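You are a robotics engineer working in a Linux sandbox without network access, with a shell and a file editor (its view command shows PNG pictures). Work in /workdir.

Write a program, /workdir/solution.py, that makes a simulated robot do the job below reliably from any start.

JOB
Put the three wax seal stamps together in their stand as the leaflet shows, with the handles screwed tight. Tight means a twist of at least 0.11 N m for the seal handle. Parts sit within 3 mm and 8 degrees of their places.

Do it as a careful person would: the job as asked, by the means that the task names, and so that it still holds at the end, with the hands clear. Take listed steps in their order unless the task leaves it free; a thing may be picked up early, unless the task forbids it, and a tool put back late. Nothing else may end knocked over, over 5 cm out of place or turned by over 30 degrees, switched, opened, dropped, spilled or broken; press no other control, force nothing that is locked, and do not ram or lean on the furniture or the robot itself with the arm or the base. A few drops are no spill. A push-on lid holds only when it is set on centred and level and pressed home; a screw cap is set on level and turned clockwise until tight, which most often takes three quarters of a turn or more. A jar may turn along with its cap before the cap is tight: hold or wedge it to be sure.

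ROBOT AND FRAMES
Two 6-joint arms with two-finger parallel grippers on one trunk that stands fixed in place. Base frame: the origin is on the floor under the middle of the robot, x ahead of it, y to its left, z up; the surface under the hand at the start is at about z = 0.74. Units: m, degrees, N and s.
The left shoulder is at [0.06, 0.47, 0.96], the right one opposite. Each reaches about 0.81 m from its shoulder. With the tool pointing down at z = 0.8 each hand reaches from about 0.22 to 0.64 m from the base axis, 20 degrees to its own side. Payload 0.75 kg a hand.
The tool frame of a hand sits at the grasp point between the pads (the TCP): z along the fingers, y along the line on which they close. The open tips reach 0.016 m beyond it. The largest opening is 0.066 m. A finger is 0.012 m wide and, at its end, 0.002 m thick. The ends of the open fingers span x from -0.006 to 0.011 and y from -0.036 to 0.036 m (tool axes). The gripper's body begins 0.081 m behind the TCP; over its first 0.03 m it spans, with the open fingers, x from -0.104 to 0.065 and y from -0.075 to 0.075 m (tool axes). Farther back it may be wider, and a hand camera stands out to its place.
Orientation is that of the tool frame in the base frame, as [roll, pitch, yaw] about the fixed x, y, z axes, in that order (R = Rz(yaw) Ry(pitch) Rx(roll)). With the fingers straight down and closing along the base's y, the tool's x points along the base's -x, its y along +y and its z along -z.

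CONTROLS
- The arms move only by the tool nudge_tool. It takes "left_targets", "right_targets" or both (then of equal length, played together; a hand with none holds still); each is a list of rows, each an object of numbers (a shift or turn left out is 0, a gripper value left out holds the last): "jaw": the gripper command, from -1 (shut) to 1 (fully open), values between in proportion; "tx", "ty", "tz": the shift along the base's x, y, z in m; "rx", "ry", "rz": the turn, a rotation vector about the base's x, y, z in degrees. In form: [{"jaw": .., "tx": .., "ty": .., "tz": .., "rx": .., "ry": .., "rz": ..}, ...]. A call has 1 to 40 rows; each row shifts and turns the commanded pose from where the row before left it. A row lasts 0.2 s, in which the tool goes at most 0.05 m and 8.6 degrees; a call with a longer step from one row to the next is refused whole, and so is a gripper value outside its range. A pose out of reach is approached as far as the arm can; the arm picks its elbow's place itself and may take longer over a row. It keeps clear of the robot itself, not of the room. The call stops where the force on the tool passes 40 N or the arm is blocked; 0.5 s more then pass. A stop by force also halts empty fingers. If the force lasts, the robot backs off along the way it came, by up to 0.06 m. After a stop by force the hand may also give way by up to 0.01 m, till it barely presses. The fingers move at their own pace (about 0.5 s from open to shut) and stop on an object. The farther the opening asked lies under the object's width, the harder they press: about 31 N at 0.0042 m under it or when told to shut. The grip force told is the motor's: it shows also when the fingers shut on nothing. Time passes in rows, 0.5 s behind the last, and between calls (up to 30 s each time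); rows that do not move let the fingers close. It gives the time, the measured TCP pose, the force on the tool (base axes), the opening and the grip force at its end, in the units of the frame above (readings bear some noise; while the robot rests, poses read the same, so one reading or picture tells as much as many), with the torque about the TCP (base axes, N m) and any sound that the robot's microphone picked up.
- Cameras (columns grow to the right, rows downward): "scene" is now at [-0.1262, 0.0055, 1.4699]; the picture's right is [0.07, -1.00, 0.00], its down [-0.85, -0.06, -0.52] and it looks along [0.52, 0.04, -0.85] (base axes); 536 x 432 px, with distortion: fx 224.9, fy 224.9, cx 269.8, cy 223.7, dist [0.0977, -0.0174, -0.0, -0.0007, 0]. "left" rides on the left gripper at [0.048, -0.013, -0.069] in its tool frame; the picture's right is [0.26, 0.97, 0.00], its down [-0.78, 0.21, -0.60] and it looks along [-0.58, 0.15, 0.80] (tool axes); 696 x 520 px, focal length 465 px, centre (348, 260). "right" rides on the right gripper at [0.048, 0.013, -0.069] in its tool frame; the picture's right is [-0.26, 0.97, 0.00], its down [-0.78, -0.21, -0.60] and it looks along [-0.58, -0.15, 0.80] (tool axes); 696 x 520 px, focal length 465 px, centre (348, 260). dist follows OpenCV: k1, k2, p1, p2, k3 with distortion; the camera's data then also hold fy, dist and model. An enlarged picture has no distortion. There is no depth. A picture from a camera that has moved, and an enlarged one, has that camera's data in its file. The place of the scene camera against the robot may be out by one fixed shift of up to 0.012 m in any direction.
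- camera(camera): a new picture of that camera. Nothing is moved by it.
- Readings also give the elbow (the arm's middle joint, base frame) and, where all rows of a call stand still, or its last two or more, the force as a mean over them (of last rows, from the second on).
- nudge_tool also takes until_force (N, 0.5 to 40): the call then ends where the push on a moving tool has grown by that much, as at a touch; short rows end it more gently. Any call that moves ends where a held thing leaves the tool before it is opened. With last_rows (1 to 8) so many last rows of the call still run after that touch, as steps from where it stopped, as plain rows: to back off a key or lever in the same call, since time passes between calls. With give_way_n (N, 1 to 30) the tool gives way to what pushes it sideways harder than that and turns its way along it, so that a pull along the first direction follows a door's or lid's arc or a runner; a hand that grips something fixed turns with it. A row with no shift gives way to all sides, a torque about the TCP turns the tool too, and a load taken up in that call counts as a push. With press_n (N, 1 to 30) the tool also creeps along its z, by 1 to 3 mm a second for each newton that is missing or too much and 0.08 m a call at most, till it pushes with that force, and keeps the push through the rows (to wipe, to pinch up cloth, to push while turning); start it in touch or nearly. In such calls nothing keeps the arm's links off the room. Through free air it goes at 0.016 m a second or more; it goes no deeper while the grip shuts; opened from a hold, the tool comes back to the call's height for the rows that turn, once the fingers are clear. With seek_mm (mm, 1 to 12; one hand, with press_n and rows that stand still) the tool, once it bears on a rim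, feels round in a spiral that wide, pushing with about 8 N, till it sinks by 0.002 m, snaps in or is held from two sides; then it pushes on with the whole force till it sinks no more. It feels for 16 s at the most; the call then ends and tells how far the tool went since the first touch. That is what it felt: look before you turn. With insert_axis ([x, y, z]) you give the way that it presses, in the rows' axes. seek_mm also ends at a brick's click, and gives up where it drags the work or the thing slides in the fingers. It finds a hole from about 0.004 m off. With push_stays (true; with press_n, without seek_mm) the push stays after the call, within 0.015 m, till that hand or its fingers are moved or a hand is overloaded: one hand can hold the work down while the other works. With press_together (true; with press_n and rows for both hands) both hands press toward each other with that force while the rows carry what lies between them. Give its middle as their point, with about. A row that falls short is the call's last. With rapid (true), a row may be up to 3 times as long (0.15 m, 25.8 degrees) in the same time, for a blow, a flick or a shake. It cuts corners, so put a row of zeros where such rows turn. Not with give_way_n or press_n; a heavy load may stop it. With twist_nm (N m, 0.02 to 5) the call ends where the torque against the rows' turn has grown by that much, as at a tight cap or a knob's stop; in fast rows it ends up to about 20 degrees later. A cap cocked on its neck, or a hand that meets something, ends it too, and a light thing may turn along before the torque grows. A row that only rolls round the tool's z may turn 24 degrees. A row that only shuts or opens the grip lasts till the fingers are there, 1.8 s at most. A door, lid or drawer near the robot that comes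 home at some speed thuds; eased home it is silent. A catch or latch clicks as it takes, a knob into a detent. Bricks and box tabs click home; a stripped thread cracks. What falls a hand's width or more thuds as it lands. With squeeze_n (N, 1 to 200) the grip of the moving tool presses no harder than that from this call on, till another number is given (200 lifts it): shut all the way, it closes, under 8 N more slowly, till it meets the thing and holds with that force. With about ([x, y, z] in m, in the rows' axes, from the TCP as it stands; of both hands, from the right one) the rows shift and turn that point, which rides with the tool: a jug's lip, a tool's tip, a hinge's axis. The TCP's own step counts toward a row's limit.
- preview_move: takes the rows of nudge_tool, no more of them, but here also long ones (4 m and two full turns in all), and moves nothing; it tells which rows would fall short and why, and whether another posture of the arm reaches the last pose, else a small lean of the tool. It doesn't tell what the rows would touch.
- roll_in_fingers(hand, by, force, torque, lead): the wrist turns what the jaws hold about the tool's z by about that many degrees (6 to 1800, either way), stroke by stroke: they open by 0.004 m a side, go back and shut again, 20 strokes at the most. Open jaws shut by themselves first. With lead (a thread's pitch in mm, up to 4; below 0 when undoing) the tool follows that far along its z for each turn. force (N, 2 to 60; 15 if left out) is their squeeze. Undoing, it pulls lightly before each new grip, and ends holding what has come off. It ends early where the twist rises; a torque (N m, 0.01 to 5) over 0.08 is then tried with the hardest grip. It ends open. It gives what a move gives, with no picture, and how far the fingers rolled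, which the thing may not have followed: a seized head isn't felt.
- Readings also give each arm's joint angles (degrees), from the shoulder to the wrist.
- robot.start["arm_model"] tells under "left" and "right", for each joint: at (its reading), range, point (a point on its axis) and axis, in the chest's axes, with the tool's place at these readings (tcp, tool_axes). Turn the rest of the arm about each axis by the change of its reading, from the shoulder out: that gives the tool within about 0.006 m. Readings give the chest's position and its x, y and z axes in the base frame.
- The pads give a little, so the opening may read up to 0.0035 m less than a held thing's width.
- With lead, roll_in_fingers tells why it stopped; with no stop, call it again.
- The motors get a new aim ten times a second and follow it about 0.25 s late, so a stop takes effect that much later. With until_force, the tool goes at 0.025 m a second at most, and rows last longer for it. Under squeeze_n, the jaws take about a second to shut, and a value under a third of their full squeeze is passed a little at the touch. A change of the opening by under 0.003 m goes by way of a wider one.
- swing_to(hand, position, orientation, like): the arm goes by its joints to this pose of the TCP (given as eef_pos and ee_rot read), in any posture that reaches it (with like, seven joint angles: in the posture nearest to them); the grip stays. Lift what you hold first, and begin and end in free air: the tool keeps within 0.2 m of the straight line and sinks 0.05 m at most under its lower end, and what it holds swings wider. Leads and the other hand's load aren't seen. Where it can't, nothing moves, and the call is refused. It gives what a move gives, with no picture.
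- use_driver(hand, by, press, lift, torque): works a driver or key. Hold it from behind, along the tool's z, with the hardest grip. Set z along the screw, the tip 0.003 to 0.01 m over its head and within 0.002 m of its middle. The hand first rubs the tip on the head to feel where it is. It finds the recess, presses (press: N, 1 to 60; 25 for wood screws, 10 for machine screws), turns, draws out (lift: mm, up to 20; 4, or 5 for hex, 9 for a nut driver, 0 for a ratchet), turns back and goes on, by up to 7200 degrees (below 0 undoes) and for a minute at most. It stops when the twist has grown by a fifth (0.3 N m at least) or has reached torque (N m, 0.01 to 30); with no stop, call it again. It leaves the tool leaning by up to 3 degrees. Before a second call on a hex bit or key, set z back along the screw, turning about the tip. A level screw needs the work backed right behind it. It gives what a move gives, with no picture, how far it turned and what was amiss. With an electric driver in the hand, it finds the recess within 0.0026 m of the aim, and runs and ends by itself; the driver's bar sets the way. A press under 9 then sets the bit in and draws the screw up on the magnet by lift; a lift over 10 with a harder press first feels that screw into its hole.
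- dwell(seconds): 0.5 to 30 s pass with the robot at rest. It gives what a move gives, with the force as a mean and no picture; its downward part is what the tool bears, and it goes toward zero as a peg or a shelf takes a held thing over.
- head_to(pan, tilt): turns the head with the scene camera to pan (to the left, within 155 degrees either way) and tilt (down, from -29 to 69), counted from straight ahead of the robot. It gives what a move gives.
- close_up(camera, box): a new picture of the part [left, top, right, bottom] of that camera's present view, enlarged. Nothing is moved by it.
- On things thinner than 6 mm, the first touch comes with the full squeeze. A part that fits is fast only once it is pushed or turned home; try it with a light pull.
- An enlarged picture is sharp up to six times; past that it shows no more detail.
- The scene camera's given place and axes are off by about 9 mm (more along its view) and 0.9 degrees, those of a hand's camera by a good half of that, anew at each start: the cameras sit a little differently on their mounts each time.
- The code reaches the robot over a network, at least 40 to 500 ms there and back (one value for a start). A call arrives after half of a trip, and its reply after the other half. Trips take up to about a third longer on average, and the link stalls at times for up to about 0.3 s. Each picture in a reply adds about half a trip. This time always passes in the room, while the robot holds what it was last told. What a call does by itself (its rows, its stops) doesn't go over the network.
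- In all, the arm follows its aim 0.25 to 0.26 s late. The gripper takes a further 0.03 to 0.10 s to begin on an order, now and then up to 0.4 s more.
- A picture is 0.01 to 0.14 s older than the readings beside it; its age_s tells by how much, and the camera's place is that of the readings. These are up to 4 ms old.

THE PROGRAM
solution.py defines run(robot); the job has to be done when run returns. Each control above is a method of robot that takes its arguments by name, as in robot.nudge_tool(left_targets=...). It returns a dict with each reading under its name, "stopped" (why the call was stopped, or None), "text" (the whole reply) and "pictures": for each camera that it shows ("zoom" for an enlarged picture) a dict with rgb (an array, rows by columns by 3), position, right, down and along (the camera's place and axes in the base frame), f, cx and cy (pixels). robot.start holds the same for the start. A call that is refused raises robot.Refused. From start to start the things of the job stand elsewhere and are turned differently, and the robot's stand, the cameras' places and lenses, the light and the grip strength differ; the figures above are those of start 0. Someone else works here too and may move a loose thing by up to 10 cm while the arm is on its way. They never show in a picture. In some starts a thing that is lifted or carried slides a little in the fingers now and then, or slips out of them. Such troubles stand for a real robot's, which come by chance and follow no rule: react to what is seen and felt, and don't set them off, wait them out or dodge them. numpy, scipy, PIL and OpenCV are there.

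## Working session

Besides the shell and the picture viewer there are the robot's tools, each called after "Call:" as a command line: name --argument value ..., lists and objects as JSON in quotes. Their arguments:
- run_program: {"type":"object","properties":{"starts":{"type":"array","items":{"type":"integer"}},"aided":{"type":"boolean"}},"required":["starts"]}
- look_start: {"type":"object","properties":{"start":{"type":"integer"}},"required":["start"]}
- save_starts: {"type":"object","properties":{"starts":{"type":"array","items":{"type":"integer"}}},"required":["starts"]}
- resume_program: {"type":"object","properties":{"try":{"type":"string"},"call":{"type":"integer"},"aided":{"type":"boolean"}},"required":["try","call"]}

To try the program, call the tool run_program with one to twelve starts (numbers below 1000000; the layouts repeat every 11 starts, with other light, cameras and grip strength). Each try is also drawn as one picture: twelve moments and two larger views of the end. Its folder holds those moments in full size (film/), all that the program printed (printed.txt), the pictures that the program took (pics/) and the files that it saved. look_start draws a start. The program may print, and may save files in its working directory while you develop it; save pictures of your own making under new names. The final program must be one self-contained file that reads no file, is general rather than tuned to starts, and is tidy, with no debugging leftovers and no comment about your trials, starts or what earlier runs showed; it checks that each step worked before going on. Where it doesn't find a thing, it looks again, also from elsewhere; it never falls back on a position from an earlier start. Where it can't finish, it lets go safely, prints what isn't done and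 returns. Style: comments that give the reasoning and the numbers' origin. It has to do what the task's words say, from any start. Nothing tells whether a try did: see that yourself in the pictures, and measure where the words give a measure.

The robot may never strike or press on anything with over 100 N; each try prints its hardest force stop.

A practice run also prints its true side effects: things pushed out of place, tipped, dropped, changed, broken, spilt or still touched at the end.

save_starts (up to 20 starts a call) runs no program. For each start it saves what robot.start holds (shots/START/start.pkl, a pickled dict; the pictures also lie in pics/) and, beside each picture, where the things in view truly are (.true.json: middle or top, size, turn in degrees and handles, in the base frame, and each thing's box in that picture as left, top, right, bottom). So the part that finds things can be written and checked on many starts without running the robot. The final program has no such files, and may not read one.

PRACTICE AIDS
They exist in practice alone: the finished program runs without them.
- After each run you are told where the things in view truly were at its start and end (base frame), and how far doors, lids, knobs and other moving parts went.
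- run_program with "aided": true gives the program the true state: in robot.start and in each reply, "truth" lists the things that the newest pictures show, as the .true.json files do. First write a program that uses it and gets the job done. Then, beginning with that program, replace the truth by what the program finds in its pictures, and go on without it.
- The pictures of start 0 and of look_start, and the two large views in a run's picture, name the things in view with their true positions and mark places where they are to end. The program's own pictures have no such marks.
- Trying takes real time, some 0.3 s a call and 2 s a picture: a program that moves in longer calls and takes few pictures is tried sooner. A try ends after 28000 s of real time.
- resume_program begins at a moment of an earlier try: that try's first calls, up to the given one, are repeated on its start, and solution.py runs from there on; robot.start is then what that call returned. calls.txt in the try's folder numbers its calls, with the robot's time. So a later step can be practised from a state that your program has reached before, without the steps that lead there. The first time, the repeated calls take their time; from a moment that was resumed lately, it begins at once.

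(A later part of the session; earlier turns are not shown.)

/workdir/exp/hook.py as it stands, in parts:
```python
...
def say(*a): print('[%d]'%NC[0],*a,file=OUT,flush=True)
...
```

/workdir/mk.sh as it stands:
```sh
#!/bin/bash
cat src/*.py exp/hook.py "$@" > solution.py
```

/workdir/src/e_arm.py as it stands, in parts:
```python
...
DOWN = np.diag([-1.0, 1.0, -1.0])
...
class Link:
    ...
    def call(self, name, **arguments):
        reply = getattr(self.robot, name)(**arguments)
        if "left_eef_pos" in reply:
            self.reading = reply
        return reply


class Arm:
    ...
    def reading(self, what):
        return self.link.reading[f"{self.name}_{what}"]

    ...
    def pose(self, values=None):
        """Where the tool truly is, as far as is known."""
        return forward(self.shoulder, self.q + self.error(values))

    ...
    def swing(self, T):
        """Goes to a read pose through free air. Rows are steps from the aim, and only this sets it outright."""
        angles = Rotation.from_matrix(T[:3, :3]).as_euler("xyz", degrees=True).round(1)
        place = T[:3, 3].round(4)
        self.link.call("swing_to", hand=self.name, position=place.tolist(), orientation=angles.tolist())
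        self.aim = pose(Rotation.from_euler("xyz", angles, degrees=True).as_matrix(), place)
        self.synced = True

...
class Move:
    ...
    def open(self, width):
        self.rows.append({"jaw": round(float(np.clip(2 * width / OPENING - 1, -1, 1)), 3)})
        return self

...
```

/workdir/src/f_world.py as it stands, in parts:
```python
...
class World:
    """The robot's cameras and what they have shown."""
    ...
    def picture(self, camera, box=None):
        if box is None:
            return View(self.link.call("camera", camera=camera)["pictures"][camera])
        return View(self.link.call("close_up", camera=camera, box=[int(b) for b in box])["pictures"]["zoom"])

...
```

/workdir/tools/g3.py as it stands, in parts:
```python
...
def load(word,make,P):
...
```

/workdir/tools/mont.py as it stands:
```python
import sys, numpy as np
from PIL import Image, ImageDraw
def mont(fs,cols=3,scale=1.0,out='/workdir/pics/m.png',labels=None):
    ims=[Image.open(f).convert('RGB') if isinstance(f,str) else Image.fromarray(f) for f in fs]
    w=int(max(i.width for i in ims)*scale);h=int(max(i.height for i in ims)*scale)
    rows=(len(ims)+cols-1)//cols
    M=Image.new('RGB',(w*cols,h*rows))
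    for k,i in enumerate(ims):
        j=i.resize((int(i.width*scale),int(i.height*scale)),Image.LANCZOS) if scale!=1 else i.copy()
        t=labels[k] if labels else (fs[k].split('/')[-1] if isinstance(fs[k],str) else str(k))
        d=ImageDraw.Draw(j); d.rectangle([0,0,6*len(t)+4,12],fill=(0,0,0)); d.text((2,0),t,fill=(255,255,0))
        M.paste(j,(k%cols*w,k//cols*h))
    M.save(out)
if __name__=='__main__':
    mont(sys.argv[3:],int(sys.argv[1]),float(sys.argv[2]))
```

```bash
cd /workdir; cat src/e_arm.py
```

```text
# ---------------------------------------------------------------- the arms
# Link lengths and joint ranges are those of robot.start["arm_model"]. The joints are counted here as
# azimuth, shoulder, elbow, and the wrist's roll, pitch and roll.

UPPER_ARM, FOREARM, WRIST_TO_TCP = np.hypot(0.3, 0.06), 0.3, 0.1997
CRANK = np.arctan2(0.06, 0.3)
DOWN = np.diag([-1.0, 1.0, -1.0])
OPENING = 66 * MM


def forward(shoulder, q):
    R = rz(q[0])
    wrist = shoulder + R @ (ry(q[1] + CRANK)[:, 2] * UPPER_ARM + ry(q[1] + q[2])[:, 2] * FOREARM)
    R = R @ ry(q[1] + q[2]) @ rz(q[3]) @ ry(q[4]) @ rz(q[5])
    return pose(R, wrist + R[:, 2] * WRIST_TO_TCP)


def inverse(shoulder, T):
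    """Joint angles for a tool pose; for one out of reach, those of the stretched arm."""
    wrist = T[:3, 3] - WRIST_TO_TCP * T[:3, 2] - shoulder
    d = min(norm(wrist), UPPER_ARM + FOREARM - 1e-6)
    polar = np.arctan2(np.hypot(*wrist[:2]), wrist[2])
    upper = polar - np.arccos((UPPER_ARM ** 2 + d ** 2 - FOREARM ** 2) / (2 * UPPER_ARM * d))
    fore = polar + np.arccos((FOREARM ** 2 + d ** 2 - UPPER_ARM ** 2) / (2 * FOREARM * d))
    M = (rz(heading(wrist)) @ ry(fore)).T @ T[:3, :3]
    return np.array([heading(wrist), upper - CRANK, fore - upper + CRANK, np.arctan2(M[1, 2], M[0, 2]),
                     np.arccos(np.clip(M[2, 2], -1, 1)), np.arctan2(M[2, 1], -M[2, 0])])


def leaning(azimuth, lean):
    """Tool axes with the fingers closing level and pointing down and, by `lean`, towards that azimuth."""
    return rz(azimuth) @ ry(-lean) @ DOWN


def line(A, B, step, turn):
    """Poses from A (left out) to B, at most `step` and `turn` apart."""
    d = change(B, A)
    n = int(max(norm(d[:3]) / step, norm(d[3:]) / turn)) + 1
    return [nudged(A, d * k / n) for k in range(1, n + 1)]


class Halted(Exception):
    """A move was cut short: by force, or because the held thing left the fingers."""


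class Link:
    """The robot's controls, and its newest readings."""

    def __init__(self, robot):
        self.robot, self.reading = robot, robot.start

    def call(self, name, **arguments):
        reply = getattr(self.robot, name)(**arguments)
        if "left_eef_pos" in reply:
            self.reading = reply
        return reply


class Arm:
    """Moves the true tool, which lies off the read one, against the joints' friction."""

    # A joint is a spring (N m per radian, from the force readings) with dry friction: it moves only
    # once its aim leads it by the angles of `leads`, and rests wherever the lead lies between them.
    STIFFNESS = np.array([1.6, 2.2, 2.8, 0.7, 0.8, 0.4]) / DEG
    OFFSET = np.diag(np.array([1.0, 1.5, 1.5, 2.5, 2.5, 2.0]) * DEG) ** 2       # between motor and link
    WANDER = np.diag(np.array([0.04, 0.05, 0.08, 0.15, 0.15, 0.15]) * DEG) ** 2  # its part that goes with posture

    def __init__(self, link, belief, name):
        self.link, self.belief, self.name = link, belief, name
        self.sign = 1 if name == "left" else -1
        self.shoulder = (np.round(link.reading["chest position"], 3)
                         + link.robot.start["arm_model"][name]["point"][1])
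        self.aim, self.synced, self.load = None, False, None
        self.extra_lead = np.zeros((2, 6))
        self.last_seen = self.q
        belief.put((name, "offset"), np.zeros(6), self.OFFSET)
        belief.put((name, "wander"), np.zeros(6), self.WANDER)

    def reading(self, what):
        return self.link.reading[f"{self.name}_{what}"]

    @property
    def q(self):
        R = Rotation.from_euler("xyz", self.reading("ee_rot"), degrees=True).as_matrix()
        return inverse(self.shoulder, pose(R, self.reading("eef_pos")))

    @property
    def width(self):
        return self.reading("gripper_width")

    def error(self, values=None):
        values = values or self.belief.value
        return values[self.name, "offset"] + values[self.name, "wander"]

    def pose(self, values=None):
        """Where the tool truly is, as far as is known."""
        return forward(self.shoulder, self.q + self.error(values))

    def jacobian(self, q):
        T = forward(self.shoulder, q)
        return np.array([change(forward(self.shoulder, q + d), T) for d in 1e-5 * np.eye(6)]).T / 1e-5

    def leads(self, q):
        """How far the aim has to lead each joint that is to move backwards, and forwards."""
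        out = UPPER_ARM * np.sin(q[1] + CRANK) + FOREARM * np.sin(q[1] + q[2]) - 0.5   # loads the shoulder
        return self.extra_lead + DEG * np.array([[-0.18, -2.8 - 5.4 * out, -0.87, -0.2, -0.3, -0.22],
                                                 [0.18, -0.33 - 1.5 * out, 0.08, 0.2, 0.18, 0.22]])

    def swing(self, T):
        """Goes to a read pose through free air. Rows are steps from the aim, and only this sets it outright."""
        angles = Rotation.from_matrix(T[:3, :3]).as_euler("xyz", degrees=True).round(1)
        place = T[:3, 3].round(4)
        self.link.call("swing_to", hand=self.name, position=place.tolist(), orientation=angles.tolist())
        self.aim = pose(Rotation.from_euler("xyz", angles, degrees=True).as_matrix(), place)
        self.synced = True

    def go(self, route, rest=2):
        """Follows true joint angles through free air, and learns from how far the joints fell short."""
        move = Move(self).through(route)
        move.wait(rest).run()
        short = move.q - self.q
        for joint in np.flatnonzero((np.abs(move.last_run) > 1 * DEG) & (np.abs(short) < 0.8 * DEG)):
            self.extra_lead[int(move.last_run[joint] > 0), joint] += 0.15 * short[joint]

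    def straight(self, A, B, step=0.03, turn=6 * DEG):
        return [inverse(self.shoulder, T) for T in line(A, B, step, turn)]

    def across(self, A, B):
        """A way by the joints, which keeps the wrist bent if it is bent at both ends."""
        a, b = inverse(self.shoulder, A), inverse(self.shoulder, B)
        d = change(B, A)
        n = int(max(norm(d[:3]) / 0.035, norm(d[3:]) / (7 * DEG), np.abs(b - a).max() / (9 * DEG))) + 1
        return [a + (b - a) * k / n for k in range(1, n + 1)]

    def trim(self, point, goal, within):
        """Brings a point of the tool over a goal. The azimuth and the wrist's pitch do it, since they
        have the least friction; the tool tilts by a third of a degree for each millimetre."""
        for _ in range(4):
            tool = self.pose()
            miss = (goal - apply(tool, point))[:2]
            if norm(miss) < within:
                break
            J = self.jacobian(self.q)
            J = (J[:3] + np.cross(J[3:].T, tool[:3, :3] @ point).T)[:2]
            step = np.zeros(6)
            step[[0, 4]] = np.linalg.solve(J[:, [0, 4]], miss)
            step[np.linalg.norm(J, axis=0) * np.abs(step) < within / 2] = 0
            Move(self).through([self.q + self.error() + step.clip(-2 * DEG, 2 * DEG)]).wait(1).run()
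        return norm((goal - apply(self.pose(), point))[:2])


class Move:
    """Collects one arm's rows, with the aim leading each joint by what its friction takes."""

    def __init__(self, arm):
        self.arm, self.rows = arm, []
        self.q, self.push, self.last_run = arm.q, np.zeros(6), np.zeros(6)
        back, ahead = arm.leads(self.q)
        # 0 where the joint is about to move backwards, 1 where forwards.
        self.taut = np.clip((inverse(arm.shoulder, arm.aim) - self.q - back) / (ahead - back), 0, 1)

    def _aim(self, taut):
        arm = self.arm
        back, ahead = arm.leads(self.q)
        goal = forward(arm.shoulder, self.q + back + taut * (ahead - back) + self.push)
        for T in line(arm.aim, goal, 0.049, 8.55 * DEG):
            d = change(T, arm.aim)
            d = np.r_[d[:3].round(4), (d[3:] / DEG).round(2)]   # as the robot rounds them
            arm.aim = nudged(arm.aim, np.r_[d[:3], d[3:] * DEG])
            self.rows.append(dict(zip(("tx", "ty", "tz", "rx", "ry", "rz"), d.tolist())))

    def _push(self, down):
        return -down * self.arm.jacobian(self.q)[2] / Arm.STIFFNESS if down else np.zeros(6)

    def through(self, route, down=0.0):
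        """Goes through true joint angles, a row for each, pressing down with `down` newtons meanwhile."""
        for k, goal in enumerate(route):
            step = goal - self.arm.error() - self.q
            self.last_run = np.where(step * self.last_run < 0, step, self.last_run + step)
            taut = np.clip(self.taut + step / (0.1 * DEG), 0, 1)
            if k == 0 and abs(taut - self.taut)[1:3].max() > 0.3:
                # Shoulder and elbow first take up their slack, or the other joints would run ahead.
                self._aim(0.15 * self.taut + 0.85 * taut)
            self.q, self.taut = self.q + step, taut
            self.push = self._push(down)
            self._aim(taut)
        return self

    def press(self, down, rows=1):
        """Changes the downward push where the tool stands."""
        first, last = self.push, self._push(down)
        for k in range(1, rows + 1):
            self.push = first + (last - first) * k / rows
            self._aim(self.taut)
        return self

    def open(self, width):
        self.rows.append({"jaw": round(float(np.clip(2 * width / OPENING - 1, -1, 1)), 3)})
        return self

    def shut(self):
        return self.open(0)

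    def wait(self, rows):
        self.rows += [{}] * rows
        return self

    def run(self, **options):
        arm = self.arm
        for first in range(0, len(self.rows), 40):
            reply = arm.link.call("nudge_tool", **{f"{arm.name}_targets": self.rows[first:first + 40]}, **options)
            if reply["stopped"]:
                arm.aim, arm.synced = forward(arm.shoulder, arm.q), False
                raise Halted(reply["stopped"])
```

```bash
cd /workdir; cat exp/hook.py exp/lib6.py exp/e8.py; cat tools/dev.py
```

```text
# ======== dev hooks
import pickle, time, traceback
np.set_printoptions(suppress=True,linewidth=200,precision=2)
U=np.r_[[1e3]*3,[1/DEG]*3]
LOG=[]; NP=[0]; NC=[0]; OUT=open('dbg.txt','w')
def say(*a): print('[%d]'%NC[0],*a,file=OUT,flush=True)
_call=Link.call
def call(self,name,**k):
    r=_call(self,name,**k); NC[0]+=1
    if 'truth' in r: self.truth=r['truth']
    LOG.append((name,k,r,time.time()))
    if r.get('stopped'): say('STOP',r['stopped'])
    for l in r['text'].split('\n'):
        if any(w in l.lower() for w in('sound','heard','click','thud','crack')): say('TEXT',l)
    return r
Link.call=call
def overlay(view,items,others=()):
    im=(255*(view.rgb/255.)**.7).astype(np.uint8)
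    for (sh,T),col in zip(items,((0,255,0),(255,0,255),(0,200,255))):
        for u,v in view.outline(sh,T,others,spacing=4)[1].round().astype(int): im[v:v+1,u:u+2]=col
    return im
_fit=World.fit
def fit(self,shot,thing,*a,**k):
    T,_,S=self.belief.expect(self.relation(shot,thing)); t=time.time()
    f=_fit(self,shot,thing,*a,**k); NP[0]+=1
    C=shot.camera(self.belief.value)
    say('fit#%d'%NP[0],thing,'sup %.2f n %d surprise %.1f'%(f.support,f.count,f.surprise),'d',(change(C@f.T,C@T)*U).round(1),'%.1fs'%(time.time()-t))
    cv2.imwrite('fit%03d.jpg'%NP[0],overlay(shot.views[-1],[(thing.shape,f.T),(thing.shape,T)][:1],self.in_front(shot,thing))[...,::-1])
    return f
World.fit=fit
NAMES={'square seal die':'square','hexagonal seal die':'hexagonal','oblong seal die':'oblong','seal collar':'collar','seal handle':'handle','seal stand':'stand'}
def truth(w,kind=None,near=None):
    ts=[t for t in getattr(w.link,'truth',w.link.robot.start.get('truth',[])) if NAMES.get(t['name'])==kind or kind is None]
    if near is not None: ts=sorted(ts,key=lambda t:norm(np.array(t['centre'])-near))[:1]
    return ts
def tell(w,near,r=.06):
    say('  truth',[(NAMES.get(t['name']),t['centre'],t.get('yaw'),t.get('tilt')) for t in truth(w) if norm((np.array(t['centre'])-near)[:2])<r and t['name'] in NAMES])
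def run(robot):
    LOG.append(('start',{},robot.start,time.time()))
    try: main(robot)
    except Exception: say(traceback.format_exc()); print('EXC')
    finally: pickle.dump(LOG,open('log.pkl','wb'))
def dump(w,extra=None):
    idx={id(t):i for i,t in enumerate(w.things)}
    def enc(x):
        if isinstance(x,Thing): return ('#T',idx[id(x)])
        if isinstance(x,Arm): return ('#A',w.arms.index(x))
        if isinstance(x,list): return [enc(y) for y in x]
        if isinstance(x,dict): return {enc(a):enc(b) for a,b in x.items()}
        return x
    skip=('link','belief','shape','things','arms','world')
    return dict(kinds=[t.kind for t in w.things],value=enc(w.belief.value),rows=enc(w.belief.rows),P=w.belief.P.copy(),
        objs=[{a:enc(b) for a,b in vars(o).items() if a not in skip and not callable(b)} for o in [w]+w.arms+w.things],
        start={a:b for a,b in w.link.robot.start.items()},calls=NC[0],extra=enc(extra))
def checkpoint(w,extra=None):
    pickle.dump(dump(w,extra),open('state%03d.pkl'%NC[0],'wb')); say('checkpoint')
def restore(robot,path,cls=None):
    d=pickle.load(open('/workdir/runs/'+path,'rb'))
    class R:
        start=d['start']
        def __getattr__(s,n): return getattr(robot,n)
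    w=(cls or World)(R()); w.link.reading=robot.start; NC[0]=d['calls']
    w.things=[]
    for k in d['kinds']: w.add(k)
    def dec(x):
        if isinstance(x,tuple) and len(x)==2 and x[0] in('#T','#A'): return (w.things if x[0]=='#T' else w.arms)[x[1]]
        if isinstance(x,list): return [dec(y) for y in x]
        if isinstance(x,dict): return {dec(a):dec(b) for a,b in x.items()}
        return x
    w.belief.value,w.belief.rows,w.belief.P=dec(d['value']),dec(d['rows']),d['P']
    for o,v in zip([w]+w.arms+w.things,d['objs']): vars(o).update(dec(v))
    return w,dec(d['extra'])
PAD=np.array([3,0,11])*MM
def tool_at(point,az,lean):
    R=leaning(az,lean); return pose(R,np.array(point)-R@PAD)
def go(a,*Ts,step=.03,far=False):
    P=a.pose(); r=[]
    for i,T in enumerate(Ts):
        r+=a.across(P,T) if far and i==0 else a.straight(P,T,step); P=T
    say('minq4',min(q[4] for q in r)/DEG) if min(q[4] for q in r)<12*DEG else 0
    a.go(r)
def back(T,d): return shifted(T,-d*T[:3,2])
def from_truth(w,kind,near,colour=None):
    t=min((t for t in w.link.robot.start['truth'] if NAMES.get(t['name'])==kind),key=lambda t:norm(t['centre']-near)); th=w.add(kind,colour)
    th.put(None,pose(rz((t['yaw']+90)*DEG),np.r_[t['centre'][:2],t['foot_top_z'][0]-TABLE]),covariance([.002,.002,.0003],np.array([.3,.3,3])*DEG))
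    return th
def setup(robot):
    w=World(robot)
    for a in w.arms: a.swing(pose(DOWN,(.3,a.sign*.4,.98)))
    return w
def hold(w,a,th,height):
    T=inv(a.pose())@th.pose(); g=apply(T,[0,0,height]); axis=T[:3,2].copy(); axis[1]=0; axis=unit(axis)
    T=pose(rot(np.cross(T[:3,2],axis))@T[:3,:3],g*[1,0,1]-axis*height)
    axes=np.array([np.cross([0,1,0],axis),[0,1,0],axis]).T
    th.put(a,T,covariance(np.array([1.5,.4,1.5])*MM,np.array([1,4,3])*DEG,axes,axis*height))
def pick(w,a,th,height,az,lean,width):
    G=lambda:tool_at(apply(th.pose(),[0,0,height]),az,lean)
    a.open(width)
    high=back(G(),.04); high[2,3]=.93
    go(a,high,back(G(),.04),far=True)
    w.see(w.shoot(a),th); tell(w,th.pose()[:3,3])
    go(a,G(),step=.008)
    say('at grasp miss',(change(G(),a.pose())*U).round(1))
    w.see(w.shoot(a),th)
    a.shut(20); say('width',a.width,a.reading('grip_force'))
    hold(w,a,th,height)
    go(a,shifted(a.pose(),UP*.04),step=.01); say('width',a.width,a.reading('grip_force'))
    w.see(w.shoot(a),th); tell(w,th.pose()[:3,3]); say('believed',(th.pose()[:3,3]*1e3).round(1),'tilt',lean_of(th.pose())/DEG)
    up=a.pose(); up[2,3]=.93; go(a,up)
def goal_for(a,th,seat,az,period):
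    G=seat@inv(th.local); spin=wrap(az-heading(-G[:3,0]))
    if period: spin=round(spin/period)*period
    return seat@pose(rz(spin))@inv(th.local)
def place(w,a,th,base,seat,entry,az,period,force=2):
    S=lambda:base.pose()@seat
    G=lambda:goal_for(a,th,S(),az,period)
    high=G(); high[2,3]=max(.93,high[2,3]+entry+.03)
    go(a,high,shifted(G(),UP*(entry+.012)),far=True)
    s=w.shoot(a); w.see(s,th); w.see(s,w.stand)
    if base is not w.stand: w.see(s,base)
    say('believed',(th.pose()[:3,3]*1e3).round(1),'seat',(S()[:3,3]*1e3).round(1)); tell(w,S()[:3,3],.03)
    go(a,shifted(G(),UP*(entry+.004)),step=.004)
    say('before trim',(change(G(),a.pose())*U).round(1))
    say('trim',a.trim(th.local[:3,3],S()[:3,3],.0004)*1e3,(change(G(),a.pose())*U).round(1))
    s=w.shoot(a); w.see(s,th); w.see(s,w.stand)
    say('trim',a.trim(th.local[:3,3],S()[:3,3],.0004)*1e3,(change(G(),a.pose())*U).round(1)); tell(w,S()[:3,3],.03)
    T=a.pose(); gap=th.pose()[2,3]-S()[2,3]
    a.follow(line(T,shifted(T,-UP*gap),.003,1),force=-UP*force)
    say('down: part-seat',((th.pose()[:3,3]-S()[:3,3])*1e3).round(1),a.reading('wrist_force'))
    s=w.shoot(a); tell(w,S()[:3,3],.03); cv2.imwrite('down%d.jpg'%NC[0],overlay(s.views[0],[(th.shape,w.relation(s,th)(w.belief.value))])[...,::-1])
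def release(w,a,th,base,seat,width):
    a.drive([a.q],rest=0); a.open(width)
    th.put(base,inv(base.pose())@th.pose(),covariance(.0006,np.array([.5,.5,2])*DEG)); th.local[:3,3]=seat[:3,3]; th.local[:3,:3]=rz(heading(th.local[:3,0]))
    go(a,shifted(a.pose(),UP*.03),step=.008)
    s=w.shoot(a); w.see(s,w.stand); w.see(s,th); tell(w,th.pose()[:3,3],.03); say('rel',(change(th.local,seat)*U).round(1))
    up=a.pose(); up[2,3]=.93; go(a,up)

def about(T,c,a): return pose(p=c)@pose(rz(a))@pose(p=-c)@T
def strokes(w,a,die,handle,n,sweep,squeeze,press,sub=1):
    for i in range(n):
        c=die.pose()[:3,3]; T=a.pose()
        for j in range(sub):
            m=int(sweep/sub/(6*DEG))+1
            a.follow([about(T,c,-sweep*(j+k/m)/sub) for k in range(1,m+1)],force=-UP*press if press else None,rest=0)
            say('stroke',i,'tq',a.reading('torque'),'F',a.reading('wrist_force'),'miss',(change(about(T,c,-sweep*(j+1)/sub),a.pose())*U).round(1)); tell(w,c,.03)
        a.drive([a.q],rest=0); a.open(.036)
        a.follow([about(T,c,-sweep*k/12) for k in range(11,-1,-1)],rest=0)
        if i%2==0:
            s=w.shoot(a); cv2.imwrite('stroke%d.jpg'%NC[0],s.views[0].rgb[...,::-1])
        tell(w,c,.03)
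        a.shut(squeeze); say('width',a.width,a.reading('grip_force'))
        checkpoint(w,[die,handle])
def main(robot):
    w,(die,handle)=restore(robot,'014_start1/state117.pkl'); a=w.arms[0]
    c=die.pose()[:3,3]; sweep=100*DEG
    Move(a).open(.035).run()
    T=tool_at(c+UP*(BOSS+COLLAR+.003+.05),11*DEG,27*DEG); go(a,T,step=.005)
    arc=lambda a0,a1,n:[inverse(a.shoulder,about(T,c,-(a0+(a1-a0)*k/n))) for k in range(1,n+1)]
    def yaw():
        t=truth(w,'handle',c)[0]; return t['yaw'],t['centre'],t['tilt'],truth(w,'square')[0]['yaw'],w.link.reading['time']
    for i in range(7):
        m=Move(a).shut().through(arc(0,sweep,13),1).press(0).open(.035).through(arc(sweep,0,13)).wait(1)
        m.run(squeeze_n=10); say(i,len(m.rows),yaw(),(change(T,a.pose())*U).round(1))
    checkpoint(w,[die,handle])
    for sq,tw in ((20,.08),(20,.12),(20,.12),(20,.12),(20,.12),(20,.16),(20,.2),(200,.2),(200,.25),(200,.3),(200,.4),(200,.6)):
        Move(a).shut().run(squeeze_n=sq); y0=yaw()[0]; g=a.reading('grip_force')
        n=13 if tw<.13 else 8
        try: Move(a).through(arc(0,sweep if tw<.13 else 40*DEG,n),1).run(twist_nm=tw)
        except Halted as e: pass
        gone=-wrap(heading(-a.pose()[:3,0])-heading(-T[:3,0]))
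        say(sq,g,tw,'gone %.1f'%(gone/DEG),y0,yaw(),a.reading('torque'),(change(about(T,c,-gone),a.pose())*U).round(1))
        Move(a).press(0).open(.035).through(arc(gone,0,int(abs(gone)/(8*DEG))+1)).wait(1).run()
        say('   back',yaw(),(change(T,a.pose())*U).round(1))
    s=w.shoot(a)
import sys, glob, pickle, json
sys.path.insert(0,'/workdir/tools')
from mont import mont
import numpy as np
np.set_printoptions(suppress=True,linewidth=200,precision=2)
for _f in sorted(glob.glob('/workdir/src/*.py')): exec(compile(open(_f).read(),_f,'exec'))
def draw(view,items,gamma=0.7,scale=1,crop=None):
    im=(255*(view.rgb/255.)**gamma).astype(np.uint8)
    if scale!=1: im=cv2.resize(im,None,fx=scale,fy=scale,interpolation=cv2.INTER_CUBIC)
    cols=[(0,255,0),(255,0,255),(0,200,255),(255,0,0),(0,0,255)]
    allp=[]
    for k,(sh,T) in enumerate(items):
        _,px,_=view.outline(sh,T,[o for j,o in enumerate(items) if j!=k],spacing=4/scale)
        allp.append(px)
        for u,v in ((px+.5)*scale-.5).round().astype(int): im[max(v,0):v+1,max(u,0):u+2]=cols[k%5]
    if crop and len(allp[0]):
        c=((allp[0].min(0)+allp[0].max(0))/2*scale).astype(int)
        im=cv2.getRectSubPix(im,(crop,crop),(float(c[0]),float(c[1])))
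    return im
def loadpic(path):
    from PIL import Image
    p=json.load(open(path.replace('.png','.json'))); p['rgb']=np.array(Image.open(path).convert('RGB')); return p
```

View /workdir/start0/pics/000_scene.png

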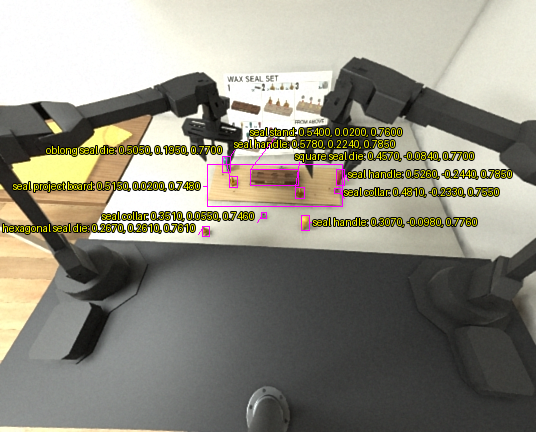

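```bash
cd /workdir; ls runs; ls runs/007_*; ls runs/007_start7/pics; cat runs/016*/dbg.txt | tail -50; ls shots/3 shots/3/pics; cat shots/3/pics/*scene*.true.json | head -c 2500
```

```text
002_start1
003_start0
004_start0
005_start0
005_start6
006_start17
006_start7
007_start12
007_start7
007_start9
008_start12
008_start7
008_start9
009_start1
009_start6
010_start1
011_start1
012_start1
013_start1
014_start1
015_start1
016_start1
runs/007_start12:
calls.txt
film
film.png
log.pkl
pics
printed.txt
solution.py

runs/007_start7:
calls.txt
film
film.png
log.pkl
pics
printed.txt
solution.py

runs/007_start9:
calls.txt
film
film.png
log.pkl
pics
printed.txt
solution.py
000_left.json
000_left.png
000_right.json
000_right.png
000_scene.json
000_scene.png
005_scene.json
005_scene.png
006_zoom.json
006_zoom.png
007_zoom.json
007_zoom.png
008_zoom.json
008_zoom.png
009_zoom.json
009_zoom.png
010_zoom.json
010_zoom.png
011_zoom.json
011_zoom.png
[120] 0 32 (-133.0, [0.539, 0.08, 0.838], 0, -93.0, 234.8) [-0.1  0.  -0.8  0.4  0.1 -0.1]
[121] 1 32 (128.0, [0.539, 0.08, 0.838], 0, -93.0, 242.4) [ 0.   0.3 -0.3  0.5  0.  -0.2]
[122] 2 32 (29.0, [0.539, 0.08, 0.837], 0, -93.0, 250.0) [-0.1 -0.1 -0.8  0.2 -0.1  0.1]
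[123] 3 32 (-69.0, [0.539, 0.08, 0.837], 0, -93.0, 257.8) [-0.3  0.3 -0.4  0.4 -0.1 -0. ]
[124] 4 32 (-166.0, [0.539, 0.08, 0.837], 0, -93.0, 265.6) [-0.2 -0.5 -0.6  0.3  0.1 -0. ]
[125] 5 32 (94.0, [0.539, 0.08, 0.836], 0, -93.0, 273.4) [ 0.4 -0.2 -0.8  0.5  0.1  0.1]
[126] 6 32 (-6.0, [0.539, 0.08, 0.836], 0, -93.0, 281.2) [ 0.2  0.1 -0.5  0.4 -0.   0. ]
[126] checkpoint
[128] 20 19.9 0.08 gone 99.5 -5.0 (-105.0, [0.539, 0.08, 0.836], 0, -93.0, 287.6) [0.05, -0.06, 0.1] [ 1.  -0.1  0.1  0.  -0.1  0. ]
[129]    back (-105.0, [0.539, 0.08, 0.836], 0, -93.0, 292.0) [-0.2 -0.1 -0.7  0.4  0.2  0.1]
[131] 20 20.4 0.12 gone 99.8 -105.0 (156.0, [0.54, 0.08, 0.835], 0, -93.0, 298.4) [0.03, -0.32, 0.08] [-0.2 -0.8 -0.1  0.1  0.3 -0.1]
[132]    back (156.0, [0.539, 0.08, 0.835], 0, -93.0, 302.8) [ 0.5 -0.2 -0.7  0.2 -0.  -0.2]
[134] 20 19.9 0.12 gone 99.2 156.0 (59.0, [0.54, 0.08, 0.835], 0, -93.0, 308.0) [0.04, -0.14, 0.25] [ 0.1 -0.1 -0.2  0.  -0.1  0.1]
[135]    back (59.0, [0.54, 0.08, 0.835], 0, -93.0, 312.8) [-0.4 -0.1 -0.9  0.4  0.2  0.1]
[137] 20 20.1 0.12 gone 98.9 59.0 (50.0, [0.54, 0.08, 0.835], 0, -93.0, 319.1) [0.01, -0.17, 0.27] [-0.  -0.9  1.5 -0.1 -0.2  0.1]
[138]    back (50.0, [0.54, 0.08, 0.835], 0, -93.0, 323.5) [-0.1 -0.3 -0.7  0.2 -0.   0. ]
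[140] 20 20.2 0.12 gone 99.0 50.0 (49.0, [0.54, 0.08, 0.835], 0, -94.0, 330.1) [0.01, -0.19, 0.26] [-0.2 -1.   1.3  0.1 -0.4  0.2]
[141]    back (49.0, [0.54, 0.08, 0.835], 0, -93.0, 334.5) [ 0.3 -0.2 -0.5  0.3  0.1  0.1]
[143] 20 20.1 0.16 gone 39.1 49.0 (48.0, [0.54, 0.08, 0.835], 0, -93.0, 339.9) [0.32, 0.13, 0.2] [-0.2 -0.8 -0.2  0.4 -0.3  0.3]
[144]    back (48.0, [0.54, 0.08, 0.835], 0, -93.0, 342.7) [ 0.1 -0.1 -0.3  0.4  0.  -0.3]
[146] 20 20.5 0.2 gone 39.3 48.0 (48.0, [0.54, 0.08, 0.835], 0, -93.0, 346.5) [0.27, 0.13, 0.18] [-0.3 -0.6 -0.4  0.3 -0.1  0.1]
[147]    back (48.0, [0.54, 0.08, 0.835], 0, -93.0, 349.3) [-0.3  0.1 -0.6  0.1  0.   0.2]
[149] 200 20.2 0.2 gone 39.3 48.0 (47.0, [0.54, 0.08, 0.835], 0, -93.0, 353.9) [0.31, 0.16, 0.18] [-0.3 -0.6 -0.3  0.4 -0.   0.2]
[150]    back (48.0, [0.54, 0.08, 0.835], 0, -93.0, 356.6) [-0.5  0.2 -0.4  0.3 -0.  -0.2]
[152] 200 20.0 0.25 gone 39.3 48.0 (47.0, [0.54, 0.08, 0.835], 0, -93.0, 361.2) [0.29, 0.13, 0.15] [ 0.1 -0.8 -0.2  0.  -0.3  0.1]
[153]    back (47.0, [0.54, 0.08, 0.835], 0, -93.0, 364.0) [ 0.1  0.3 -0.8  0.5 -0.   0.1]
[155] 200 19.7 0.3 gone 39.4 47.0 (46.0, [0.54, 0.08, 0.835], 0, -93.0, 369.4) [0.33, 0.12, 0.19] [-0.2 -0.7 -0.7  0.1 -0.1  0.1]
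[156]    back (47.0, [0.54, 0.08, 0.835], 0, -93.0, 372.0) [ 0.4  0.1 -0.7  0.4 -0.1  0.1]
[158] 200 20.3 0.4 gone 39.5 47.0 (46.0, [0.54, 0.08, 0.835], 0, -93.0, 376.4) [0.3, 0.13, 0.15] [-0.1 -0.3 -0.6 -0.  -0.  -0. ]
[159]    back (46.0, [0.54, 0.08, 0.835], 0, -93.0, 379.0) [ 0.2  0.3 -0.3  0.3  0.2  0.1]
[161] 200 19.7 0.6 gone 39.2 46.0 (46.0, [0.54, 0.08, 0.835], 0, -93.0, 383.1) [0.23, 0.14, 0.15] [-0.2 -0.5 -0.2  0.3 -0.1  0.2]
[162]    back (46.0, [0.54, 0.08, 0.835], 0, -93.0, 385.9) [ 0.   0.3 -0.5  0.5  0.1  0.2]
shots/3:
pics
start.pkl

shots/3/pics:
000_left.json
000_left.png
000_left.true.json
000_right.json
000_right.png
000_right.true.json
000_scene.json
000_scene.png
000_scene.true.json
{"time_s": 0.0, "things": [{"name": "square seal die", "centre": [0.62, -0.265, 0.77], "size": [0.024, 0.024, 0.042], "yaw": 174.0, "tilt": 0, "foot_top_z": [0.749, 0.791], "box": [362, 172, 370, 182]}, {"name": "seal collar", "centre": [0.661, 0.12, 0.755], "size": [0.018, 0.018, 0.013], "yaw": 162.0, "tilt": 0, "foot_top_z": [0.749, 0.762]}, {"name": "hexagonal seal die", "centre": [0.565, -0.248, 0.77], "size": [0.03, 0.026, 0.042], "yaw": 43.0, "tilt": 0, "foot_top_z": [0.749, 0.791], "box": [358, 181, 366, 190]}, {"name": "seal collar", "centre": [0.447, 0.098, 0.748], "size": [0.018, 0.018, 0.013], "yaw": 89.0, "tilt": 90, "foot_top_z": [0.737, 0.76], "box": [277, 192, 282, 198]}, {"name": "oblong seal die", "centre": [0.488, 0.232, 0.77], "size": [0.034, 0.019, 0.042], "yaw": -146.0, "tilt": 0, "foot_top_z": [0.749, 0.791], "box": [250, 176, 257, 186]}, {"name": "seal collar", "centre": [0.479, 0.038, 0.755], "size": [0.018, 0.018, 0.013], "yaw": 15.0, "tilt": 0, "foot_top_z": [0.749, 0.762], "box": [293, 189, 297, 194]}, {"name": "seal handle", "centre": [0.695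, -0.19, 0.755], "size": [0.028, 0.027, 0.072], "yaw": 95.0, "tilt": 95, "foot_top_z": [0.733, 0.777], "box": [346, 158, 353, 171]}, {"name": "seal handle", "centre": [0.548, 0.269, 0.776], "size": [0.028, 0.027, 0.072], "yaw": -19.0, "tilt": 0, "foot_top_z": [0.74, 0.812], "box": [245, 161, 251, 175]}, {"name": "seal handle", "centre": [0.383, 0.001, 0.776], "size": [0.028, 0.027, 0.072], "yaw": 29.0, "tilt": 0, "foot_top_z": [0.74, 0.812], "box": [297, 200, 305, 214]}, {"name": "seal project board", "centre": [0.565, -0.03, 0.748], "size": [0.53, 0.2, 0.017], "yaw": -90.0, "tilt": 0, "foot_top_z": [0.74, 0.757], "box": [251, 156, 374, 209]}, {"name": "seal stand", "centre": [0.59, -0.03, 0.76], "size": [0.196, 0.064, 0.022], "yaw": -90.0, "tilt": 0, "foot_top_z": [0.749, 0.771], "box": [291, 166, 336, 185]}]}
```

```bash
cd /workdir; python3 tools/mont.py 3 1 runs/007_start9/pics/00[6-9]_zoom.png runs/007_start9/pics/01[01]_zoom.png; cat runs/007_start9/solution.py | tail -30; cat runs/007_start9/pics/006_zoom.json; cat runs/007_start9/pics/005_scene.json
```

```text
    b.goto('left',[0.30,0.40,0.98],DOWN,hold=3)
    T={}
    b.tag='scene'
    r=b.call('camera',camera='scene'); p=r['pictures']['scene']
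    for t in r['truth']: T.setdefault(t['name'],[]).append(np.array(t['centre']))
    for x in (0.36,0.60):
        for y in (0.28,0.03,-0.22): b.zoom('scene',p,[x,y,0.76],47)
    S=T['seal stand'][0]
    for h,sg in (('left',1),('right',-1)):
        b.tag='stand'
        b.goto(h,[0.38,sg*0.2,0.95],DOWN)
        for dx,dy,z,az,t in ((-.12,.08,.93,0,0),(-.10,.10,.88,-25,0),(-.07,.14,.87,-60,0),(-.09,.05,.86,-40,20),(-.05,.05,.85,-10,30),(-.05,.08,.85,-75,25),(-.04,.04,.84,-45,35),(-.03,.09,.84,-40,15),(-.06,.0,.85,-45,40),(-.02,.06,.845,-80,45),(-.06,.03,.85,-10,45)):
            p=np.array([S[0]+dx,S[1]+sg*dy,z]); R=lean(sg*az,t)
            if np.linalg.norm(p-L3*R[:,2]-SH[h])>0.592: print('skip',h,dx,dy); continue
            b.goto(h,p,R,hold=4); b.call('camera',camera=h)
        b.goto(h,[0.38,sg*0.2,0.95],DOWN)
        b.tag='part'
        for name,Xs in T.items():
            for X in Xs:
                if 'stand' in name or 'board' in name or 'leaflet' in name or X[1]*sg<0 or np.linalg.norm((X-SH[h])[:2])>0.56: continue
                az=radial(h,X)
                for da,t,back in ((0,0,0.06),(30,30,0.05)):
                    R=lean(az+da*sg,t); p=X+[0,0,0.02]-back*R[:,2]; p[2]=max(p[2],0.83)
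                    if da==0: b.goto(h,np.r_[p[:2],0.92],R)
                    b.goto(h,p,R,hold=4)
                    b.tag='part '+name+' '+str(X.tolist())
                    pic=b.call('camera',camera=h)['pictures'][h]
                    b.zoom(h,pic,X,190 if 'handle' in name else 130)
                b.goto(h,np.r_[p[:2],0.93],lean(az,0))
        b.goto(h,[0.30,sg*0.40,0.98],DOWN)
{"position": [-0.1115, 0.0002, 1.4864], "right": [0.0011, -1.0, 0.0], "down": [-0.7429, -0.0008, -0.6694], "along": [0.6694, 0.0007, -0.7429], "f": 1168.4, "cx": 642.7, "cy": 39.0, "age_s": 0.125}{"position": [-0.1115, 0.0002, 1.4864], "right": [0.0011, -1.0, 0.0], "down": [-0.7429, -0.0008, -0.6694], "along": [0.6694, 0.0007, -0.7429], "f": 199.7, "cx": 269.8, "cy": 223.7, "fy": 199.8, "dist": [0.0977, -0.0174, -0.0, -0.0007, 0], "model": "radial", "age_s": 0.115}
```

View /workdir/pics/m.png

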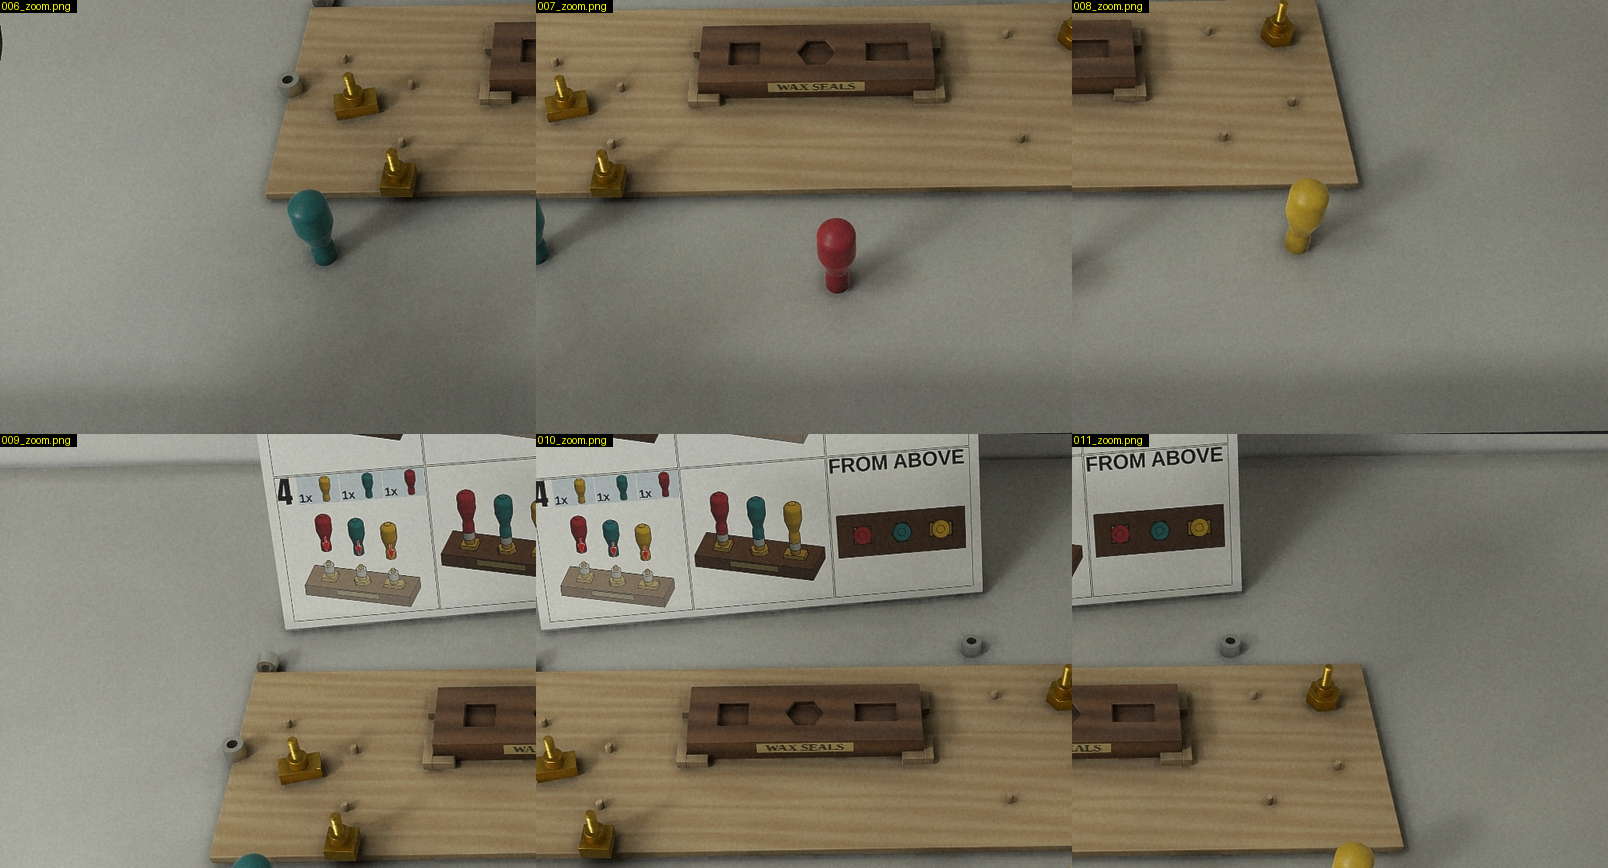

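```bash
cd /workdir; python3 - <<'E'
import json,glob
for s in range(11):
    seen={}
    for k in (s,s+11):
        for f in glob.glob(f'shots/{k}/pics/*.true.json'):
            for t in json.load(open(f))['things']:
                seen[(t['name'],tuple(round(x,2) for x in t['centre'][:2]))]=t
    print('L',s,len(seen))
    print('  ','; '.join('%s %.3f %.3f %.3f y%d%s'%(t['name'].replace('seal ','').replace(' die',''),*t['centre'],t['yaw'],' T%d'%t['tilt'] if t['tilt'] else '') for t in sorted(seen.values(),key=lambda t:t['name'])))
E
```

```text
L 0 11
   hexagonal 0.267 0.261 0.761 y69; oblong 0.505 0.195 0.770 y31; collar 0.597 -0.006 0.755 y13; collar 0.351 0.055 0.746 y-98; collar 0.481 -0.233 0.755 y-68; handle 0.526 -0.244 0.785 y-120; handle 0.578 0.224 0.785 y124; handle 0.307 -0.098 0.776 y-71; project board 0.515 0.020 0.748 y-90; stand 0.540 0.020 0.760 y-90; square 0.457 -0.084 0.770 y-126
L 1 12
   hexagonal 0.602 0.198 0.770 y109; oblong 0.365 0.316 0.761 y23; collar 0.667 0.317 0.746 y-123; collar 0.478 0.220 0.755 y77; collar 0.622 -0.273 0.746 y40; handle 0.598 -0.212 0.785 y-34; handle 0.373 0.188 0.776 y-17; handle 0.520 -0.136 0.785 y78; project board 0.515 0.020 0.748 y-90; stand 0.540 0.020 0.760 y-90; square 0.374 -0.067 0.761 y-110; wax leaflet 0.786 0.017 0.873 y-80
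L 2 11
   hexagonal 0.580 0.274 0.770 y142; oblong 0.345 0.102 0.761 y65; collar 0.384 0.237 0.746 y91; collar 0.481 -0.114 0.755 y-114; collar 0.439 -0.243 0.755 y130; handle 0.379 -0.062 0.753 y85 T87; handle 0.315 0.266 0.776 y136; handle 0.452 0.160 0.785 y116; project board 0.515 0.020 0.748 y-90; stand 0.540 0.020 0.760 y-90; square 0.549 -0.187 0.770 y-33
L 3 11
   hexagonal 0.565 -0.248 0.770 y43; oblong 0.488 0.232 0.770 y-146; collar 0.661 0.120 0.755 y162; collar 0.447 0.098 0.748 y89 T90; collar 0.479 0.038 0.755 y15; handle 0.695 -0.190 0.755 y95 T95; handle 0.548 0.269 0.776 y-19; handle 0.383 0.001 0.776 y29; project board 0.565 -0.030 0.748 y-90; stand 0.590 -0.030 0.760 y-90; square 0.620 -0.265 0.770 y174
L 4 11
   hexagonal 0.631 -0.160 0.765 y-112 T25; oblong 0.590 0.185 0.770 y74; collar 0.438 0.260 0.755 y54; collar 0.508 -0.132 0.755 y17; collar 0.383 0.066 0.746 y-170; handle 0.535 -0.281 0.754 y-3 T90; handle 0.354 0.202 0.776 y101; handle 0.305 -0.149 0.776 y-104; project board 0.515 0.020 0.748 y-90; stand 0.540 0.020 0.760 y-90; square 0.476 0.341 0.761 y-168
L 5 11
   hexagonal 0.510 0.369 0.761 y-175; oblong 0.337 0.117 0.761 y-145; collar 0.628 -0.099 0.746 y137; collar 0.596 0.319 0.746 y15; collar 0.604 -0.191 0.755 y53; handle 0.457 0.028 0.785 y5; handle 0.523 0.270 0.785 y101; handle 0.445 -0.281 0.753 y-1 T83; project board 0.515 0.020 0.748 y-90; stand 0.540 0.020 0.760 y-90; square 0.612 -0.237 0.770 y-47
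L 6 11
   hexagonal 0.356 -0.123 0.761 y-100; oblong 0.369 -0.011 0.761 y115; collar 0.532 -0.129 0.755 y-12; collar 0.571 0.212 0.755 y135; collar 0.384 -0.196 0.746 y180; handle 0.561 -0.234 0.785 y24; handle 0.337 0.158 0.776 y-169; handle 0.470 0.109 0.785 y-163; project board 0.515 0.020 0.748 y-90; stand 0.540 0.020 0.760 y-90; square 0.516 0.219 0.770 y88
L 7 11
   hexagonal 0.413 0.273 0.761 y66; oblong 0.539 0.211 0.770 y12; collar 0.584 0.215 0.755 y-1; collar 0.343 0.131 0.746 y43; collar 0.417 -0.053 0.755 y-97; handle 0.593 -0.246 0.785 y-30; handle 0.345 -0.007 0.776 y-125; handle 0.371 -0.184 0.776 y-176; project board 0.515 -0.030 0.748 y-90; stand 0.540 -0.030 0.760 y-90; square 0.652 0.246 0.761 y-9
L 8 11
   hexagonal 0.416 -0.178 0.761 y40; oblong 0.605 0.330 0.761 y-121; collar 0.537 -0.104 0.755 y-111; collar 0.580 0.378 0.746 y-174; collar 0.682 0.120 0.748 y-91 T90; handle 0.504 -0.048 0.785 y-34; handle 0.424 0.010 0.776 y61; handle 0.552 -0.174 0.785 y72; project board 0.565 0.020 0.748 y-90; stand 0.590 0.020 0.760 y-90; square 0.408 0.143 0.761 y114
L 9 11
   hexagonal 0.570 -0.204 0.770 y-84; oblong 0.498 0.226 0.770 y-77; collar 0.626 0.276 0.748 y-92 T90; collar 0.519 0.284 0.755 y-56; collar 0.641 -0.131 0.746 y112; handle 0.336 0.004 0.776 y31; handle 0.365 0.231 0.776 y-146; handle 0.367 -0.190 0.776 y-23; project board 0.515 0.020 0.748 y-90; stand 0.540 0.020 0.760 y-90; square 0.422 0.182 0.770 y87
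L 10 11
   hexagonal 0.606 -0.084 0.770 y104; oblong 0.416 0.236 0.761 y-100; collar 0.399 0.076 0.748 y87 T90; collar 0.595 0.153 0.755 y-110; collar 0.542 -0.225 0.755 y-77; handle 0.572 -0.281 0.785 y169; handle 0.521 0.176 0.785 y-109; handle 0.353 -0.278 0.776 y11; project board 0.515 -0.080 0.748 y-90; stand 0.540 -0.080 0.760 y-90; square 0.381 -0.197 0.761 y126
```

```bash
cd /workdir; cat > exp/e9.py <<'E'
def main(robot):
    w=World(robot)
    for a in w.arms: a.swing(pose(DOWN,(.3,a.sign*.42,.98)))
    w.link.call('head_to',pan=0,tilt=48)
    p=w.link.call('camera',camera='scene')['pictures']['scene']
    R=np.array([p['right'],p['down'],p['along']])
    P=np.array([(x,y,z) for x in(.22,.76) for y in(-.42,.48) for z in(.74,.82)])
    px=cv2.projectPoints((P-p['position'])@R.T,np.zeros(3),np.zeros(3),np.array([[p['f'],0,p['cx']],[0,p['fy'],p['cy']],[0,0,1]]),np.array(p['dist'],float))[0][:,0]
    lo,hi=px.min(0),px.max(0); say(lo,hi,p['f'])
    c=(lo+hi)/2
    for j in (-.5,.5):
        for i in (-1,0,1):
            u,v=c+[i*86,j*68]
            w.picture('scene',[u-45,v-36,u+45,v+36])
    w.link.call('nudge_tool',left_targets=[{'jaw':-1},{},{}],right_targets=[{'jaw':-1},{},{}])
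    print([a.reading('grip_force') for a in w.arms],[a.width for a in w.arms],w.link.reading['time'])
E
./mk.sh exp/e9.py; python3 - <<'E'
import pickle
s=pickle.load(open('/workdir/shots/0/start.pkl','rb'))
print(s['arm_model']['left'])
E
```

```text
{'at': [42.37, 14.84, 0.0, 82.96, 0.04, 82.9, 42.25], 'range': [[-175.0, 175.0], [-104.0, 70.0], [0.0, 0.0], [2.0, 178.0], [-175.0, 175.0], [-105.0, 126.0], [-175.0, 175.0]], 'point': [[0.06, 0.47, -0.048], [0.06, 0.47, 0.0], [0.06, 0.47, 0.0], [0.1593, 0.3794, 0.2747], [0.3057, 0.2459, 0.2476], [0.3789, 0.1791, 0.234], [0.3779, 0.1799, 0.1293]], 'axis': [[0.0, 0.0, -1.0], [0.6739, 0.7388, 0.0], [0.0, 0.0, 0.0], [0.6739, 0.7388, 0.0], [-0.732, 0.6677, 0.1358], [0.6738, 0.7389, -0.0008], [0.0096, -0.0077, 0.9999]], 'slides': [False, False, False, False, False, False, False], 'tcp': [0.3771, 0.1807, 0.0343], 'tool_axes': [[-1.0, 0.0012, 0.0088], [0.0013, 1.0, 0.0077], [-0.0088, 0.0077, -0.9999]]}
```

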